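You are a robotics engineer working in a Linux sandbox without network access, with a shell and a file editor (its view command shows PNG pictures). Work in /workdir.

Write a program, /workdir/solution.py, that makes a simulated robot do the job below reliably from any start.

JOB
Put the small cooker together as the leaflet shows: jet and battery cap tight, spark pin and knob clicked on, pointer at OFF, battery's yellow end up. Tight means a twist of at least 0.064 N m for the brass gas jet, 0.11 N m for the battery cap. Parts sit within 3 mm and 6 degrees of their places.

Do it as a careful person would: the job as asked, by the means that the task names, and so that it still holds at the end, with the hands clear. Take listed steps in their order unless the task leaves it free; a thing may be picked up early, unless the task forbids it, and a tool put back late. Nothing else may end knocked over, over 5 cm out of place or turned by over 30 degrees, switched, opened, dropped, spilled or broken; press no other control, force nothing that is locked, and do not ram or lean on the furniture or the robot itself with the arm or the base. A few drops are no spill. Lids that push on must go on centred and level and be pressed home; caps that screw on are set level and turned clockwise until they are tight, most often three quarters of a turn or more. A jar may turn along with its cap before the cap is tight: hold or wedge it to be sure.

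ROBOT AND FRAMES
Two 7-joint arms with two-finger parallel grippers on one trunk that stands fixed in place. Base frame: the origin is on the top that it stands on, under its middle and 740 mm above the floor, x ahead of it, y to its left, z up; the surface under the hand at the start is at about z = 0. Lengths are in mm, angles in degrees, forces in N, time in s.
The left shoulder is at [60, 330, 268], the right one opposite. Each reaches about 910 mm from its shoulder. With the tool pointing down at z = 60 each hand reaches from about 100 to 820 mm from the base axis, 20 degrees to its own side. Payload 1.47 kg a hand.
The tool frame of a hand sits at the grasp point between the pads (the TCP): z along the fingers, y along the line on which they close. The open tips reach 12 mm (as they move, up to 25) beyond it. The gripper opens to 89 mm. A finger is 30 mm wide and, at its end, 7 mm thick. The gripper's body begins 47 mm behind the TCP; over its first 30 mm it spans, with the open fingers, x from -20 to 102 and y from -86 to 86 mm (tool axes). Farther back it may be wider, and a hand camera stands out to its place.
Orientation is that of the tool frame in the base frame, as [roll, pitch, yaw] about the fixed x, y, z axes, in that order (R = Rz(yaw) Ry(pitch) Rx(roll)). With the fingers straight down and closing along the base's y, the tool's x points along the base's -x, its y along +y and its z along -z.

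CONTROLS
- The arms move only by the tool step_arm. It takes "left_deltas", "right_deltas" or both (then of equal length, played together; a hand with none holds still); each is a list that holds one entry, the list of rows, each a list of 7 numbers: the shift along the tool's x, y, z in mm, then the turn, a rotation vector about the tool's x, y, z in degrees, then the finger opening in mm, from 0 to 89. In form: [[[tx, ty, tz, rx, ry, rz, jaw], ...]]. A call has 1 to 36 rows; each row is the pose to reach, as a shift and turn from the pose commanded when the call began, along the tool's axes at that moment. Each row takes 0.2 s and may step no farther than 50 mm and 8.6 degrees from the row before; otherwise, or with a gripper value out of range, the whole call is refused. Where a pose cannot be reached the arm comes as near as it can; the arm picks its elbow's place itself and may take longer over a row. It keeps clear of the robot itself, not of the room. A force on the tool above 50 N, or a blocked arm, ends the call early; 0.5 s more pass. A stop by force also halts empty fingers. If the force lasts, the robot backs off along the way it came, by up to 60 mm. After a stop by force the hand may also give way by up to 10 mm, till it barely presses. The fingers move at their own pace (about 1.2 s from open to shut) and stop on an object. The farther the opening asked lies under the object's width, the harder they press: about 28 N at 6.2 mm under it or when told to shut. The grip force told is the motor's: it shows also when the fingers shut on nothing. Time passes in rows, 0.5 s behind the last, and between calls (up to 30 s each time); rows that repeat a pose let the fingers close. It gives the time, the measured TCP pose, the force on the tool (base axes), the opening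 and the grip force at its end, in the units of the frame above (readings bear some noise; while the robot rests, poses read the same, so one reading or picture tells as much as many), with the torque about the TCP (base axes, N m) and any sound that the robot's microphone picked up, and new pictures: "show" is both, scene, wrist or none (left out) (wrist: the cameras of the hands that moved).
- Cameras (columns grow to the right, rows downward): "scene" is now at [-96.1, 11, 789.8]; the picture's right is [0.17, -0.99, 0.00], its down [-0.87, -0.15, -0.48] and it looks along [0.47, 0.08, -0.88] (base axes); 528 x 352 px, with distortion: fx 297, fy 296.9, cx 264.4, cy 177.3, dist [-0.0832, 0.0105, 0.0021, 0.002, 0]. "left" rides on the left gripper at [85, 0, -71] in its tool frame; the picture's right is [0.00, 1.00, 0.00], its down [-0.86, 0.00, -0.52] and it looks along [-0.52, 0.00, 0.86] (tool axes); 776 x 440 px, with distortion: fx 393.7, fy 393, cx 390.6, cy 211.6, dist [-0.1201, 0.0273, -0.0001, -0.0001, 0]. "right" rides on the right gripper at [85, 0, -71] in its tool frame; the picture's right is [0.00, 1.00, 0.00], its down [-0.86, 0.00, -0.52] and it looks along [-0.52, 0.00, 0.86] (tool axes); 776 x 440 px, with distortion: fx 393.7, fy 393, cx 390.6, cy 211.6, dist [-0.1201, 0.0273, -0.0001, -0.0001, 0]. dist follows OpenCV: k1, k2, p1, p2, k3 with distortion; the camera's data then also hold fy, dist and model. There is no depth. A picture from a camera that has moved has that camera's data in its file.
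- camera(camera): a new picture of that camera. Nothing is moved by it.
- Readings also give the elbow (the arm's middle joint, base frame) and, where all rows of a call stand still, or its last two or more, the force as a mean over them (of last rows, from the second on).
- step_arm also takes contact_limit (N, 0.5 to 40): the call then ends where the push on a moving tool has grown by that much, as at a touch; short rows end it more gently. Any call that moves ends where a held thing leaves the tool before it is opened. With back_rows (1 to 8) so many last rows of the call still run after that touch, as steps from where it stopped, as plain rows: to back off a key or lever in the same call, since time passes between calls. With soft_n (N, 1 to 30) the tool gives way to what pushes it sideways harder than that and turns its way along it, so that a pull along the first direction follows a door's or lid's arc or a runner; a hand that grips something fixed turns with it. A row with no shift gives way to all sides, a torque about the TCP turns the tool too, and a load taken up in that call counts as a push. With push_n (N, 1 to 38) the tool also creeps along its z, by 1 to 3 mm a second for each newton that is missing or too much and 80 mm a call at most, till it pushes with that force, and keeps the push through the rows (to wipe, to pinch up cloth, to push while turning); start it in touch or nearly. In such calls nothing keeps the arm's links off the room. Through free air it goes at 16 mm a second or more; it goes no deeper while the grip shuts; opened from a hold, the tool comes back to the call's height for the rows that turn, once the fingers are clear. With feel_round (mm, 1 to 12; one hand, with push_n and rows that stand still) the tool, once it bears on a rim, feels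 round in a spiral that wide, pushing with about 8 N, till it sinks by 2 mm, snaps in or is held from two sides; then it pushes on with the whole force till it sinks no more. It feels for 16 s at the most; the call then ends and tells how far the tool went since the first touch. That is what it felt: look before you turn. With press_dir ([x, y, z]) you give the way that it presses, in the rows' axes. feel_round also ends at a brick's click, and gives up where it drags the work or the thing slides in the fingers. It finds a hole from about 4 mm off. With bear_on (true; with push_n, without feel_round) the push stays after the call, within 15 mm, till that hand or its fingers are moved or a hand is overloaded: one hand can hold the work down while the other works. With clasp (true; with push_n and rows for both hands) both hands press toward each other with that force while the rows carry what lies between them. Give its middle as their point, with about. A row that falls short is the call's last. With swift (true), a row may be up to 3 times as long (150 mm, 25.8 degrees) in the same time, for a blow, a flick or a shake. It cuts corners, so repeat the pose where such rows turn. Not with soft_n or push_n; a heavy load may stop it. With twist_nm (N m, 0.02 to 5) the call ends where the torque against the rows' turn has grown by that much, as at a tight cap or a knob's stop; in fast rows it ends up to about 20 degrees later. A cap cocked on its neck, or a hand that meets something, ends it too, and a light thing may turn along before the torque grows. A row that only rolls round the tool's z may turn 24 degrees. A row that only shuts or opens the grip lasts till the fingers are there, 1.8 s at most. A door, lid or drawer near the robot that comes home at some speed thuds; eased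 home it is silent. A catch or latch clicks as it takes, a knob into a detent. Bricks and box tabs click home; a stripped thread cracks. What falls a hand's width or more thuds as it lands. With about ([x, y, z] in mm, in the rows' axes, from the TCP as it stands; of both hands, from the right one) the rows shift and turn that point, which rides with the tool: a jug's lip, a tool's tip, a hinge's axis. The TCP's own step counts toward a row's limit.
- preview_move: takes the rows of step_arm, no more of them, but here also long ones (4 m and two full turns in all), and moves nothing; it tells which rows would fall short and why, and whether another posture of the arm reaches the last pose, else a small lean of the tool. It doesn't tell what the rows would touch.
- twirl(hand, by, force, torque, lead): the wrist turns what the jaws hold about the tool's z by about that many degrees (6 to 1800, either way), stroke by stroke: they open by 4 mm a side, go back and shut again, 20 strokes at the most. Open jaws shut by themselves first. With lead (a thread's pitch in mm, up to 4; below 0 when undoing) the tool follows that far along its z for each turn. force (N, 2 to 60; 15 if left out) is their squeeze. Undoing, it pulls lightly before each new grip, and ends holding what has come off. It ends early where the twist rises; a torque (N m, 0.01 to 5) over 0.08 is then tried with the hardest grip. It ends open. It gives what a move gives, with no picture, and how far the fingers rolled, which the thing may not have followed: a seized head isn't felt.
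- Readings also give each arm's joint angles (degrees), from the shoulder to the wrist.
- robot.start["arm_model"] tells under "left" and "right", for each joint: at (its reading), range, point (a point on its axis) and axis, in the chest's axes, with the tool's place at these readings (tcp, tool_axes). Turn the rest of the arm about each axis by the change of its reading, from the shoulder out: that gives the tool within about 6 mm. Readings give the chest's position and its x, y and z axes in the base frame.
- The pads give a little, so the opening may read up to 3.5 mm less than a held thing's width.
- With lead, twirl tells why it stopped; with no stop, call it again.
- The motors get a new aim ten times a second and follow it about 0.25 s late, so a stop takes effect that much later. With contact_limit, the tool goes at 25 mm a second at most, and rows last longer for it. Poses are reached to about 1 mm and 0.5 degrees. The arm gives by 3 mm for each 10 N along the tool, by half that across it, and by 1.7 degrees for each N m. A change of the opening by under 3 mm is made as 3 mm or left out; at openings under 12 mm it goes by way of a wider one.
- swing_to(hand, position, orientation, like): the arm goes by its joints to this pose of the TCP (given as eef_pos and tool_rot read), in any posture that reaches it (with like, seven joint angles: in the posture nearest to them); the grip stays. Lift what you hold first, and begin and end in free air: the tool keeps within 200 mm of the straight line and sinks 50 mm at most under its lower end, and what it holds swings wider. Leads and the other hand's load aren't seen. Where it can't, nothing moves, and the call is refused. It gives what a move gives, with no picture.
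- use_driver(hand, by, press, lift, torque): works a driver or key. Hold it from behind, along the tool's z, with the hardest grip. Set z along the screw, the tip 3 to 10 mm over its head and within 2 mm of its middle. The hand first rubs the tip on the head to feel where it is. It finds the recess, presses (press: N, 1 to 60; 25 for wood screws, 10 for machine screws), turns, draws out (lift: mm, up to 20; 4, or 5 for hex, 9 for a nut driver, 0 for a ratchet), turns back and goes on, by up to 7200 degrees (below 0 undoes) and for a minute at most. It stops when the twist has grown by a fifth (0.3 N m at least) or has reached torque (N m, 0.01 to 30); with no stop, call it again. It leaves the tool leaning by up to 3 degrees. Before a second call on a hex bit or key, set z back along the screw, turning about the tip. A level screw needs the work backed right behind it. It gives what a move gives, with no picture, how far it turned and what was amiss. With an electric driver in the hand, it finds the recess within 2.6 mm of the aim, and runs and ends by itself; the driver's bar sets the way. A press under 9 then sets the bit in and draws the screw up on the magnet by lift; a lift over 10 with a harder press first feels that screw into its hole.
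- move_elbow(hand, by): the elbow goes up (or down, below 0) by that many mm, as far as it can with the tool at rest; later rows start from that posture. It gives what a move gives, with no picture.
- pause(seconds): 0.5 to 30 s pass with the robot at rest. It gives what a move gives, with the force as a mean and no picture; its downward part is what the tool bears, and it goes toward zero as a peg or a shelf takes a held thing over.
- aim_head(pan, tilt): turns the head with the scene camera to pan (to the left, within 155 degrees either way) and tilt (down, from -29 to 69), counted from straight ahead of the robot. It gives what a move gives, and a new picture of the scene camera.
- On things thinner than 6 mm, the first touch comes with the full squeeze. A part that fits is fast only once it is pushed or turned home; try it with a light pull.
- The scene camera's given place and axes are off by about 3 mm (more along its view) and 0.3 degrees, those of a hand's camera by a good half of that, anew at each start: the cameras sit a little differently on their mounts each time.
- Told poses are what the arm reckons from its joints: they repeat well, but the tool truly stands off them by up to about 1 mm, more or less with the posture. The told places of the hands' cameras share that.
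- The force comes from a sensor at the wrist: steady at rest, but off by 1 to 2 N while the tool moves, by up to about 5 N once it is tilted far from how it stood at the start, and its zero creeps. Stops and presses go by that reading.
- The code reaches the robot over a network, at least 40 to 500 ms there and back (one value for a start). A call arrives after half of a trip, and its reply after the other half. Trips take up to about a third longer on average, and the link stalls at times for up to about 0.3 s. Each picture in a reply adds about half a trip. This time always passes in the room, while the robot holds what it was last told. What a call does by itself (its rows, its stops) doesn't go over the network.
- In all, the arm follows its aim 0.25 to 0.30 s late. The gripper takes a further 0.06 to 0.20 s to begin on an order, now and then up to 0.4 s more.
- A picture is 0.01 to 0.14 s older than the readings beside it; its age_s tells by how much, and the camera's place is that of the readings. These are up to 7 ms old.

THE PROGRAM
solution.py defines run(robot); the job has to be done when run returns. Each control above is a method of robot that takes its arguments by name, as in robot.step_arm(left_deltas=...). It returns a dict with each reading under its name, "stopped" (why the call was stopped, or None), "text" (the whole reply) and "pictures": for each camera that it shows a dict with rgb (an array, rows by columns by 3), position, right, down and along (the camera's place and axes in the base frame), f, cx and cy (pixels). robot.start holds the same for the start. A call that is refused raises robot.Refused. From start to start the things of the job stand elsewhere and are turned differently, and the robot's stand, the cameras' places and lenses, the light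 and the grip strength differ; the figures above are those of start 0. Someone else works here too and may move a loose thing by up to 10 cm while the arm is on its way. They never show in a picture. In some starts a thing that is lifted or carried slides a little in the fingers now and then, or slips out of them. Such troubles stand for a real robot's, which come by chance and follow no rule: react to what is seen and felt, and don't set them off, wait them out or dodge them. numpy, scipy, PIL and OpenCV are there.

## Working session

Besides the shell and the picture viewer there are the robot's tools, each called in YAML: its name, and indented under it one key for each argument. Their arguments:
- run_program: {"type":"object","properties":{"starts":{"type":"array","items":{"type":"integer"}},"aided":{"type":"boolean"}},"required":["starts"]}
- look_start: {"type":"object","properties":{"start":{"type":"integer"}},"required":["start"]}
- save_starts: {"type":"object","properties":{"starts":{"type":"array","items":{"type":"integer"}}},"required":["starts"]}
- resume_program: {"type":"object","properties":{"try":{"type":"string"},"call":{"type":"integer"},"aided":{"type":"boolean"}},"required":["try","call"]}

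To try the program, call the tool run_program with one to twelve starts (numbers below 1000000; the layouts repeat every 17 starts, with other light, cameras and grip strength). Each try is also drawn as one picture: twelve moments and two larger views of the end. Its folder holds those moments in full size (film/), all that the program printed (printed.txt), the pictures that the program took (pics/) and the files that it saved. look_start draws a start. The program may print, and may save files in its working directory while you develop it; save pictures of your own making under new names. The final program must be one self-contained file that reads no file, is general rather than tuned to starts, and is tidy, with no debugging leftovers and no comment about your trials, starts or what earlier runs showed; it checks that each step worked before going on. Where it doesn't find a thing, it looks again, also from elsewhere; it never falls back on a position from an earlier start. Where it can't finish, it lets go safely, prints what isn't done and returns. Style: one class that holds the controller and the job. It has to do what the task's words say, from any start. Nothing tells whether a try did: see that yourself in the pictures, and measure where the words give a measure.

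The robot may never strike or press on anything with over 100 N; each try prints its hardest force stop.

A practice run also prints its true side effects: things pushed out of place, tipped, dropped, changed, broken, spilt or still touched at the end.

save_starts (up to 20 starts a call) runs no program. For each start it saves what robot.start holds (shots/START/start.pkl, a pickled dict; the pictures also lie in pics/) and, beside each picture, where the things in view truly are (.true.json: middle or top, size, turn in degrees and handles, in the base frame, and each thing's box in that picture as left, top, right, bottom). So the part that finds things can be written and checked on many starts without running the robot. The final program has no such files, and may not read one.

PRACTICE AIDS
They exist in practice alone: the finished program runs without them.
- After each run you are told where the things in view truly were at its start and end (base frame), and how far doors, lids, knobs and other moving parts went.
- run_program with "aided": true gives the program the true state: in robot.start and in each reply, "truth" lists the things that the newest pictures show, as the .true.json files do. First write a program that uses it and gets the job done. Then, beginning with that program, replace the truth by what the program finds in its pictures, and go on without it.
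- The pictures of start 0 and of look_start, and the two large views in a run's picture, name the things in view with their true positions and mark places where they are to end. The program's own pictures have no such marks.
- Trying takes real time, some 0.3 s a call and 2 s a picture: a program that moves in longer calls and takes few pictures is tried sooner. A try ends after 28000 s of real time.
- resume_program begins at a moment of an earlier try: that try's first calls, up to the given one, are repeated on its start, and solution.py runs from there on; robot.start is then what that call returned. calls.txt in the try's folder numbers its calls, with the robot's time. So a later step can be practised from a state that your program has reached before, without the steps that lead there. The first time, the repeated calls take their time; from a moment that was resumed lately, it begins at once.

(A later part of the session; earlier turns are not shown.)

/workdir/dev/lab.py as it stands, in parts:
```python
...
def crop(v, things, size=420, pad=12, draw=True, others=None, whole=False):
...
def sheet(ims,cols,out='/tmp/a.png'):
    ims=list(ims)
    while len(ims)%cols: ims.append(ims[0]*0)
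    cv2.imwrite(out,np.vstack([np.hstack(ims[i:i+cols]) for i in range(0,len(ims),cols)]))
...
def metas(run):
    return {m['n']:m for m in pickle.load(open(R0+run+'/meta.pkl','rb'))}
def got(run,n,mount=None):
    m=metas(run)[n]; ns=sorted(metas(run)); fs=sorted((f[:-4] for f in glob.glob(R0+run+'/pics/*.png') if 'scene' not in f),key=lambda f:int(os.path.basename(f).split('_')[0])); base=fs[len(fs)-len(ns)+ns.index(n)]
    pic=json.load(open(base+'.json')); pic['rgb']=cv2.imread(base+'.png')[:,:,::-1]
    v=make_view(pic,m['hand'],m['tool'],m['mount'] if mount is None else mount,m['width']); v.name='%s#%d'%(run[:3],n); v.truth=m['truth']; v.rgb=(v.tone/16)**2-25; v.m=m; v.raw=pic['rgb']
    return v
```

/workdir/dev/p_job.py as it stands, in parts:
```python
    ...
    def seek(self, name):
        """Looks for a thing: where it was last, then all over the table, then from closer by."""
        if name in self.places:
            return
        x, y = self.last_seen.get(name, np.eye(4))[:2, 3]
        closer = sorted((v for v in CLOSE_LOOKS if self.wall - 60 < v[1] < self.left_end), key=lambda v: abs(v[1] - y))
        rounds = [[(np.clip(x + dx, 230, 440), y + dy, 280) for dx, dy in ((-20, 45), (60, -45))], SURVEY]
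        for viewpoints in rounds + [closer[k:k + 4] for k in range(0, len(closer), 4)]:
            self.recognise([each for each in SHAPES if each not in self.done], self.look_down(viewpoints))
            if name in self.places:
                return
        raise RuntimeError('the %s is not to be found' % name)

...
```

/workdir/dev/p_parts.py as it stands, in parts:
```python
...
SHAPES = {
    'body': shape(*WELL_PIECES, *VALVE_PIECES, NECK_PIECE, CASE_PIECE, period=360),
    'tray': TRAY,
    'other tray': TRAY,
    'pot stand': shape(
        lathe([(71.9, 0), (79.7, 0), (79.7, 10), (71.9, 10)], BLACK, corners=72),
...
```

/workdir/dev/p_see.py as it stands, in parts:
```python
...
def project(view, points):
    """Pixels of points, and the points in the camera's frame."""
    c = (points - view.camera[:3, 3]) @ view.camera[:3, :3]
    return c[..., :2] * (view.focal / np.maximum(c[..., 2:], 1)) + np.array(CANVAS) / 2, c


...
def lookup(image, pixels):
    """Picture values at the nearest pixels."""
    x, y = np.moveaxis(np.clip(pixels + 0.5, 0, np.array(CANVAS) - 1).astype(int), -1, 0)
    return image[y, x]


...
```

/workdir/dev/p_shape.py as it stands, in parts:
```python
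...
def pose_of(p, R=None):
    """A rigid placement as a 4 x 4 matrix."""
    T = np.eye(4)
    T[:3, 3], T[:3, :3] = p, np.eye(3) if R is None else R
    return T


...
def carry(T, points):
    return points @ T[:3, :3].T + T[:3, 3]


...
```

View /tmp/a.png

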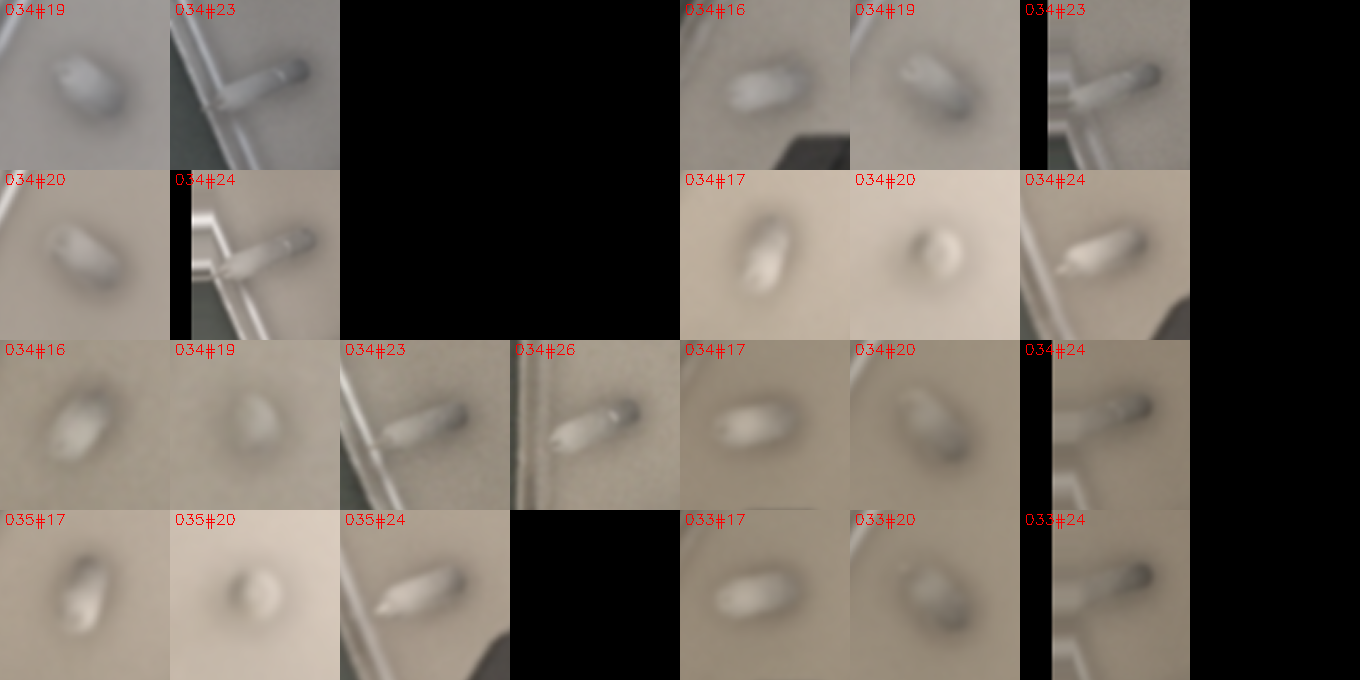

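```bash
cd /workdir/dev; ./lg 35 9 "spark pin" 75 | grep -v "^ #.*STOP$" | cut -c1-170
```

```text
STEP spark pin call 146 real 613
 plan spark pin m 0.8 to [254.7 220.8 50.1] right [-11.5 0. 35.9] lean 0 cost 541 0.1s
 see spark pin 0.51 True [334.5 -231.7 4. ] err [-0.5 0.3 -0. ] tt 0 [150]
 see spark pin 0.70 True [334.7 -231.6 4. ] err [-0.3 0.4 0. ] tt 0 [150, 152]
 see spark pin 0.69 True [334.7 -231.5 4. ] err [-0.3 0.5 0. ] tt 0 [150, 152, 154]
 grip spark pin True
 TOPPLE spark pin
 see spark pin 0.42 True [334.8 -230.8 4. ] err [-0.2 3.2 1. ] tt 22 [166]
 plan spark pin m 0.8 to [254.7 220.8 50.1] right [-11.5 0. 35.9] lean 0 cost 521 0.1s
 see spark pin 0.41 True [334.8 -230.9 4. ] err [-0.2 3.1 1. ] tt 22 [169]
 see spark pin 0.56 True [334.8 -230.4 4. ] err [-0.2 3.6 1. ] tt 22 [169, 171]
 see spark pin 0.52 True [334.8 -230.9 4.1] err [-0.2 3.1 1.1] tt 22 [169, 171, 173]
 grip spark pin True
 held spark pin [-5.7 -0. 36.5] was [-11.2 0. 36.1] lean [0. 15.4 -0. ] err [1.2 2.8 0.3] tt 22 [39 41 56 46 31]
 SLID spark pin [2.7 0.8 0.7] 22
 held spark pin [-5.7 -0. 36.5] was [-5.7 -0. 36.5] lean [0. 0. -0.] err [1.5 3.8 0.7] tt 7 [60 59 50 54 27]
 SLID spark pin [4. 1. -0.4] 7
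 enter spark pin True foot 54.3 calls 72
 see spark pin 0.52 True [253.4 215.2 54.1] err [0.4 -3.8 4.1] tt 0 [274]
 plan spark pin m 0.8 to [255.2 220.8 50.1] None 0.0s
 plan spark pin m 0.8 to [280. -200. 4.] None 0.0s
 plan spark pin m 0.3 to [255.2 220.8 50.1] None 0.0s
 plan spark pin m 0.3 to [280. -200. 4.] None 0.0s
 plan spark pin m 0.3 to [255.2 220.8 50.1] None 0.0s
 plan spark pin m 0.3 to [280. -200. 4.] None 0.0s
 plan spark pin m 0.3 to [255.2 220.8 50.1] None 0.0s
 plan spark pin m 0.3 to [280. -200. 4.] None 0.0s
 plan spark pin m 0.3 to [255.2 220.8 50.1] None 0.0s
 plan spark pin m 0.3 to [280. -200. 4.] None 0.0s
 plan spark pin m 0.3 to [255.2 220.8 50.1] None 0.0s
 plan spark pin m 0.3 to [280. -200. 4.] None 0.0s
 plan spark pin m 0.3 to [255.2 220.8 50.1] None 0.0s
 plan spark pin m 0.3 to [280. -200. 4.] None 0.0s
 plan spark pin m 0.3 to [255.2 220.8 50.1] None 0.0s
 plan spark pin m 0.3 to [280. -200. 4.] None 0.0s
 plan spark pin m 0.3 to [255.2 220.8 50.1] None 0.0s
 plan spark pin m 0.3 to [280. -200. 4.] None 0.0s
 plan spark pin m 0.3 to [255.2 220.8 50.1] None 0.0s
 plan spark pin m 0.3 to [280. -200. 4.] None 0.0s
 FAILED the spark pin would not go into its place
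```

```bash
cd /workdir/runs; for s in 2 4 5 7 9 12 14 15; do echo "== $s: $(grep -c . 035_start$s/log.txt) $(grep FAILED 035_start$s/log.txt | sed 's/ *FAILED the //; s/would not go into its place/W/; s/is not to be found/N/' | tr '\n' ';')"; done; cd ../dev; f() { ./lg 35 $1 "$2" 400 | grep -v "^ #\|False \[" | awk '/TOPPLE/{p=1} p' | cut -c1-140 | uniq | head -$3; }; f 2 "spark pin" 8; echo; f 5 "spark pin" 8; echo; f 14 "spark pin" 12; echo; f 14 battery 12; echo; f 5 jet 10
```

```text
== 2: 750 spark pin W;battery W;
== 4: 675 jet N;
== 5: 805 spark pin W;battery W;
== 7: 682 battery W;
== 9: 5442 spark pin W;burner cup W;
== 12: 799 spark pin W;burner cup N;battery N;
== 14: 721 battery W;
== 15: 712 spark pin W;
 TOPPLE spark pin
 see spark pin 0.70 True [394.9 -373.2 4. ] yaw68.1 LYING [395.0, -374.0, 10.0] yaw 158.0 tilt 90 [193]
 plan spark pin lies m 0.8 to [194.2 137.6 91.1] None 0.0s
 plan spark pin lies m 0.8 to [300. -220. 4.] None 0.0s
 see spark pin 0.64 True [392. -373. 3.9] yaw68.3 LYING [392.0, -373.0, 10.0] yaw 159.0 tilt 90 [201]
 plan spark pin lies m 0.3 to [194.2 137.6 91.1] right [1.5 -0. 26.9] lean 0 cost 401 0.1s
 see spark pin 0.71 True [391.8 -372.7 4. ] yaw68.9 LYING [392.0, -373.0, 10.0] yaw 159.0 tilt 90 [204]
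 see spark pin 0.75 True [391.7 -372.7 4. ] yaw68.8 LYING [392.0, -373.0, 10.0] yaw 159.0 tilt 90 [204, 206]

 TOPPLE spark pin
 see spark pin 0.68 True [382.9 -305.8 4. ] yaw50.6 LYING [383.0, -306.0, 10.0] yaw -39.0 tilt 90 [242]
 plan spark pin lies m 0.8 to [210.2 211.4 90.9] right [1.5 -0. 26.9] lean 0 cost 232 0.0s
 see spark pin 0.76 True [383. -305.9 4. ] yaw50.5 LYING [383.0, -306.0, 10.0] yaw -39.0 tilt 90 [245]
 see spark pin 0.67 True [383.1 -305.8 4. ] yaw50.4 LYING [383.0, -306.0, 10.0] yaw -39.0 tilt 90 [245, 247]
 grip spark pin False
 plan spark pin lies m 2.3 to [210.2 211.4 90.9] right [1.5 -0. 26.9] lean 0 cost 210 0.0s
 see spark pin 0.76 True [382.8 -305.6 4. ] yaw50.4 LYING [383.0, -306.0, 10.0] yaw -39.0 tilt 90 [254]

 TOPPLE spark pin
 see spark pin 0.56 True [390.3 -269.6 4. ] yaw-166.8 LYING [391.0, -269.0, 10.0] yaw 104.0 tilt 90 [183]
 plan spark pin lies m 0.8 to [290.6 29.5 91.1] None 0.0s
 plan spark pin lies m 0.8 to [320. -220. 4.] None 0.0s
 see spark pin 0.68 True [388.6 -260.2 4. ] yaw-169.1 LYING [389.0, -260.0, 10.0] yaw -78.0 tilt 90 [191]
 plan spark pin lies m 0.3 to [290.6 29.5 91.1] right [1.5 -0. 26.9] lean 0 cost 569 0.1s
 see spark pin 0.78 True [388.1 -260.9 4. ] yaw-168.7 LYING [389.0, -260.0, 10.0] yaw -78.0 tilt 90 [194]
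 see spark pin 0.77 True [387.9 -260.9 4. ] yaw-168.5 LYING [389.0, -260.0, 10.0] yaw -78.0 tilt 90 [194, 196]
 see spark pin 0.67 True [387.7 -260.9 3.9] yaw-168.1 LYING [389.0, -260.0, 10.0] yaw -78.0 tilt 90 [194, 196, 198]
 grip spark pin True
 plan spark pin m 0.3 to [327.5 104.9 50.2] left [-11.5 0. 35.9] lean 0 cost 291 0.1s
 see spark pin 0.80 True [271. 184.8 70. ] err [-0. -0.2 0. ] tt 0 [214]

 TOPPLE battery
 see battery 0.74 True [476. -232.6 3.8] yaw-56.6 LYING [477.0, -232.0, 11.0] yaw 33.0 tilt 90 [320]
 plan battery lies m 0.8 to [290.4 30.7 94.3] None 0.0s
 plan battery lies m 0.8 to [320. -220. 4.] None 0.0s
 see battery 0.83 True [475.1 -212.5 3.5] yaw-56.7 LYING [475.0, -212.0, 11.0] yaw 33.0 tilt 90 [328]
 plan battery lies m 0.3 to [290.4 30.7 94.3] None 0.0s
 plan battery lies m 0.3 to [320. -220. 4.] None 0.0s
 see battery 0.77 True [478.4 -192.6 3.6] yaw-56.2 LYING [479.0, -192.0, 11.0] yaw 33.0 tilt 90 [336]
 plan battery lies m 0.3 to [290.4 30.7 94.3] None 0.0s
 plan battery lies m 0.3 to [320. -220. 4.] None 0.0s
 see battery 0.87 True [479.4 -215.9 4. ] yaw-56.2 LYING [480.0, -215.0, 11.0] yaw 33.0 tilt 90 [344]
 plan battery lies m 0.3 to [290.4 30.7 94.3] None 0.0s

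 TOPPLE jet
 see jet 0.47 True [287.6 -270.9 3.7] yaw129.3 LYING [287.0, -271.0, 11.0] yaw -41.0 tilt 90 [91]
 plan jet lies m 0.8 to [211.1 211.8 78.8] None 0.0s
 plan jet lies m 0.8 to [320. -280. 4.] None 0.0s
 see jet 0.58 True [307.7 -282. 4. ] yaw130.4 LYING [307.0, -282.0, 11.0] yaw -50.0 tilt 90 [99]
 plan jet lies m 0.3 to [211.1 211.8 78.8] right [-8. 0. 27.] lean 0 cost 331 0.1s
 see jet 0.58 True [307.3 -281.7 4. ] yaw129.4 LYING [307.0, -282.0, 11.0] yaw -50.0 tilt 90 [102]
 see jet 0.65 True [307.3 -281.8 4. ] yaw129.7 LYING [307.0, -282.0, 11.0] yaw -50.0 tilt 90 [102, 104]
 see jet 0.71 True [307.4 -281.9 4. ] yaw129.8 LYING [307.0, -282.0, 11.0] yaw -50.0 tilt 90 [102, 104, 106]
 grip jet True
```

```bash
cd /workdir/dev; f() { ./lg 35 $1 "$2" 400 | grep -v "False \[" | awk '/TOPPLE/{p=1} p' | cut -c1-120 | uniq | grep -v "see.*True" | head -$3; }; f 2 "spark pin" 22; echo; f 5 "spark pin" 16; ./pv 035_start5 2 0.9 245 247
```

```text
 TOPPLE spark pin
 plan spark pin lies m 0.8 to [194.2 137.6 91.1] None 0.0s
 plan spark pin lies m 0.8 to [300. -220. 4.] None 0.0s
 plan spark pin lies m 0.3 to [194.2 137.6 91.1] right [1.5 -0. 26.9] lean 0 cost 401 0.1s
 grip spark pin False
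 plan spark pin lies m 1.8 to [194.2 137.6 91.1] None 0.0s
 plan spark pin lies m 1.8 to [300. -220. 4.] None 0.0s
 plan spark pin lies m 0.3 to [194.2 137.6 91.1] right [1.5 -0. 26.9] lean 0 cost 362 0.1s
 grip spark pin False
 plan spark pin lies m 1.8 to [194.2 137.6 91.1] None 0.0s
 plan spark pin lies m 1.8 to [300. -220. 4.] None 0.0s
 plan spark pin lies m 0.3 to [194.2 137.6 91.1] right [1.5 -0. 26.9] lean 0 cost 497 0.1s
 grip spark pin False
 plan spark pin lies m 1.8 to [194.2 137.6 91.1] None 0.0s
 plan spark pin lies m 1.8 to [300. -220. 4.] None 0.0s
 plan spark pin lies m 0.3 to [194.2 137.6 91.1] right [1.5 -0. 26.9] lean 0 cost 468 0.1s
 grip spark pin False
 plan spark pin lies m 1.8 to [194.2 137.6 91.1] None 0.0s
 plan spark pin lies m 1.8 to [300. -220. 4.] None 0.0s
 plan spark pin lies m 0.3 to [194.2 137.6 91.1] right [1.5 -0. 26.9] lean 0 cost 229 0.1s
 grip spark pin False
 plan spark pin lies m 1.8 to [194.2 137.6 91.1] right [1.5 -0. 26.9] lean 0 cost 249 0.0s

 TOPPLE spark pin
 plan spark pin lies m 0.8 to [210.2 211.4 90.9] right [1.5 -0. 26.9] lean 0 cost 232 0.0s
 grip spark pin False
 plan spark pin lies m 2.3 to [210.2 211.4 90.9] right [1.5 -0. 26.9] lean 0 cost 210 0.0s
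 grip spark pin False
 plan spark pin lies m 3.8 to [210.2 211.4 90.9] None 0.0s
 plan spark pin lies m 3.8 to [320. -280. 4.] None 0.0s
 plan spark pin lies m 0.3 to [210.2 211.4 90.9] right [1.5 -0. 26.9] lean 0 cost 158 0.0s
 grip spark pin False
 plan spark pin lies m 1.8 to [210.2 211.4 90.9] right [1.5 -0. 26.9] lean 0 cost 159 0.0s
 grip spark pin False
 plan spark pin lies m 3.3 to [210.2 211.4 90.9] right [1.5 -0. 26.9] lean 0 cost 159 0.0s
 grip spark pin False
 plan spark pin lies m 4.8 to [210.2 211.4 90.9] right [1.5 -0. 26.9] lean 0 cost 159 0.0s
 grip spark pin False
 plan spark pin lies m 6.3 to [210.2 211.4 90.9] None 0.0s
```

View /tmp/a.png

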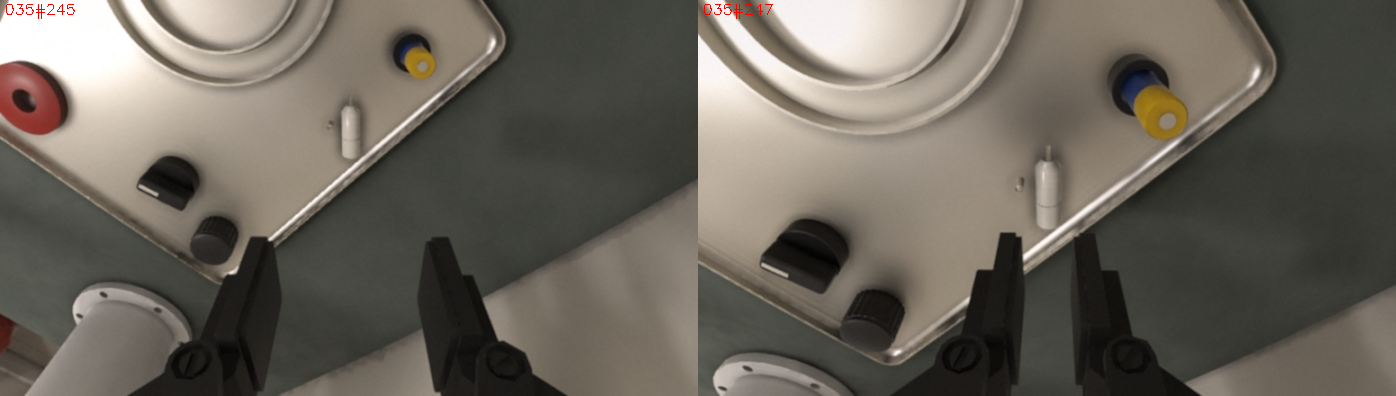

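```bash
cd /workdir/dev; f() { ./lg 35 $1 "$2" 400 | awk '/TOPPLE/{p=1} p' | cut -c1-130 | uniq | head -$3; }; f 4 jet 9; echo; f 12 "burner cup" 9; echo; f 12 "battery" 12; cat > t35.py <<'E'
from lab import *
ims=[]
for run,cur,name in [('035_start4','jet','brass gas jet'),('035_start12','burner cup','burner cup'),('035_start12','battery','ignition battery')]:
    M=metas(run); ns=[n for n in sorted(M) if M[n]['cur']==cur][3:]
    k=0
    for n in ns:
        t=M[n]['truth'].get(name)
        if t and k<3:
            v=got(run,n); T=pose_of(np.array(t['centre'])-[0,0,20]); s=SHAPES['burner cup']
            px=project(v,carry(T,s.middle))[0]
            if lookup(v.free,px): ims.append(crop(v,[(s,T)],300,pad=14,draw=False)); k+=1; print(run,n,t['centre'],t['tilt'])
sheet(ims,5)
E
python3 t35.py
```

```text
 TOPPLE jet
 see jet 0.05 False [312.8 -325.1 4. ] yaw29.7 LYING [281.0, -275.0, 13.0] yaw -27.0 tilt 142 [92]
 see jet 0.38 False [275.8 -271.1 4.1] yaw3.2 LYING [281.0, -275.0, 13.0] yaw -27.0 tilt 142 [92]
 see jet 0.21 False [280.8 -275.8 4. ] yaw21.4 LYING [281.0, -275.0, 13.0] yaw -27.0 tilt 142 [92]
 see jet 0.21 False [274.4 -265.9 4. ] yaw114.4 LYING [281.0, -275.0, 13.0] yaw -27.0 tilt 142 [92]
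 see jet 0.17 False [283.3 -277.3 3.9] yaw9.5 LYING [281.0, -275.0, 13.0] yaw -27.0 tilt 142 [92]
 see jet 0.17 False [274.3 -274.8 4. ] yaw-63.2 LYING [281.0, -275.0, 13.0] yaw -27.0 tilt 142 [92]
 see jet 0.02 False [202.9 -301.9 -0. ] yaw-0.6 LYING [281.0, -275.0, 13.0] yaw -27.0 tilt 142 [92]
 see jet 0.48 True [262.4 -34.2 69.9] yaw4.0 LYING [281.0, -275.0, 13.0] yaw -27.0 tilt 142 [95, 98]

 TOPPLE burner cup
 see burner cup 0.13 False [112.7 452.2 0. ] LYING [152.0, 497.0, 30.0] yaw 127.0 tilt 81 [318]
 see burner cup 0.14 False [103. 425.6 0.1] yaw-116.6 LYING [152.0, 497.0, 30.0] yaw 127.0 tilt 81 [318]
 see burner cup 0.13 False [53.4 431.7 0.2] yaw-59.1 LYING [152.0, 497.0, 30.0] yaw 127.0 tilt 81 [318]
 see burner cup 0.10 False [125.2 436.4 0.2] LYING [152.0, 497.0, 30.0] yaw 127.0 tilt 81 [318]
 see burner cup 0.10 False [99.5 447.5 0. ] LYING [152.0, 497.0, 30.0] yaw 127.0 tilt 81 [318]
 see burner cup 0.09 False [111.2 444.9 0.1] LYING [152.0, 497.0, 30.0] yaw 127.0 tilt 81 [318]
 see burner cup 0.02 False [41.9 426.2 -0.1] yaw-63.6 LYING [152.0, 497.0, 30.0] yaw 127.0 tilt 81 [318]
 see burner cup 0.24 False [3.9 387.8 -0.6] LYING [152.0, 497.0, 30.0] yaw 127.0 tilt 81 [321, 324]

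035_start4 92 [281.0, -275.0, 13.0] 142
035_start4 95 [281.0, -275.0, 13.0] 142
035_start4 98 [281.0, -275.0, 13.0] 142
035_start12 321 [152.0, 497.0, 30.0] 81
035_start12 324 [152.0, 497.0, 30.0] 81
035_start12 327 [152.0, 497.0, 30.0] 81
035_start12 426 [400.0, -338.0, 36.0] 25
035_start12 429 [400.0, -338.0, 36.0] 25
035_start12 439 [400.0, -338.0, 36.0] 25
```

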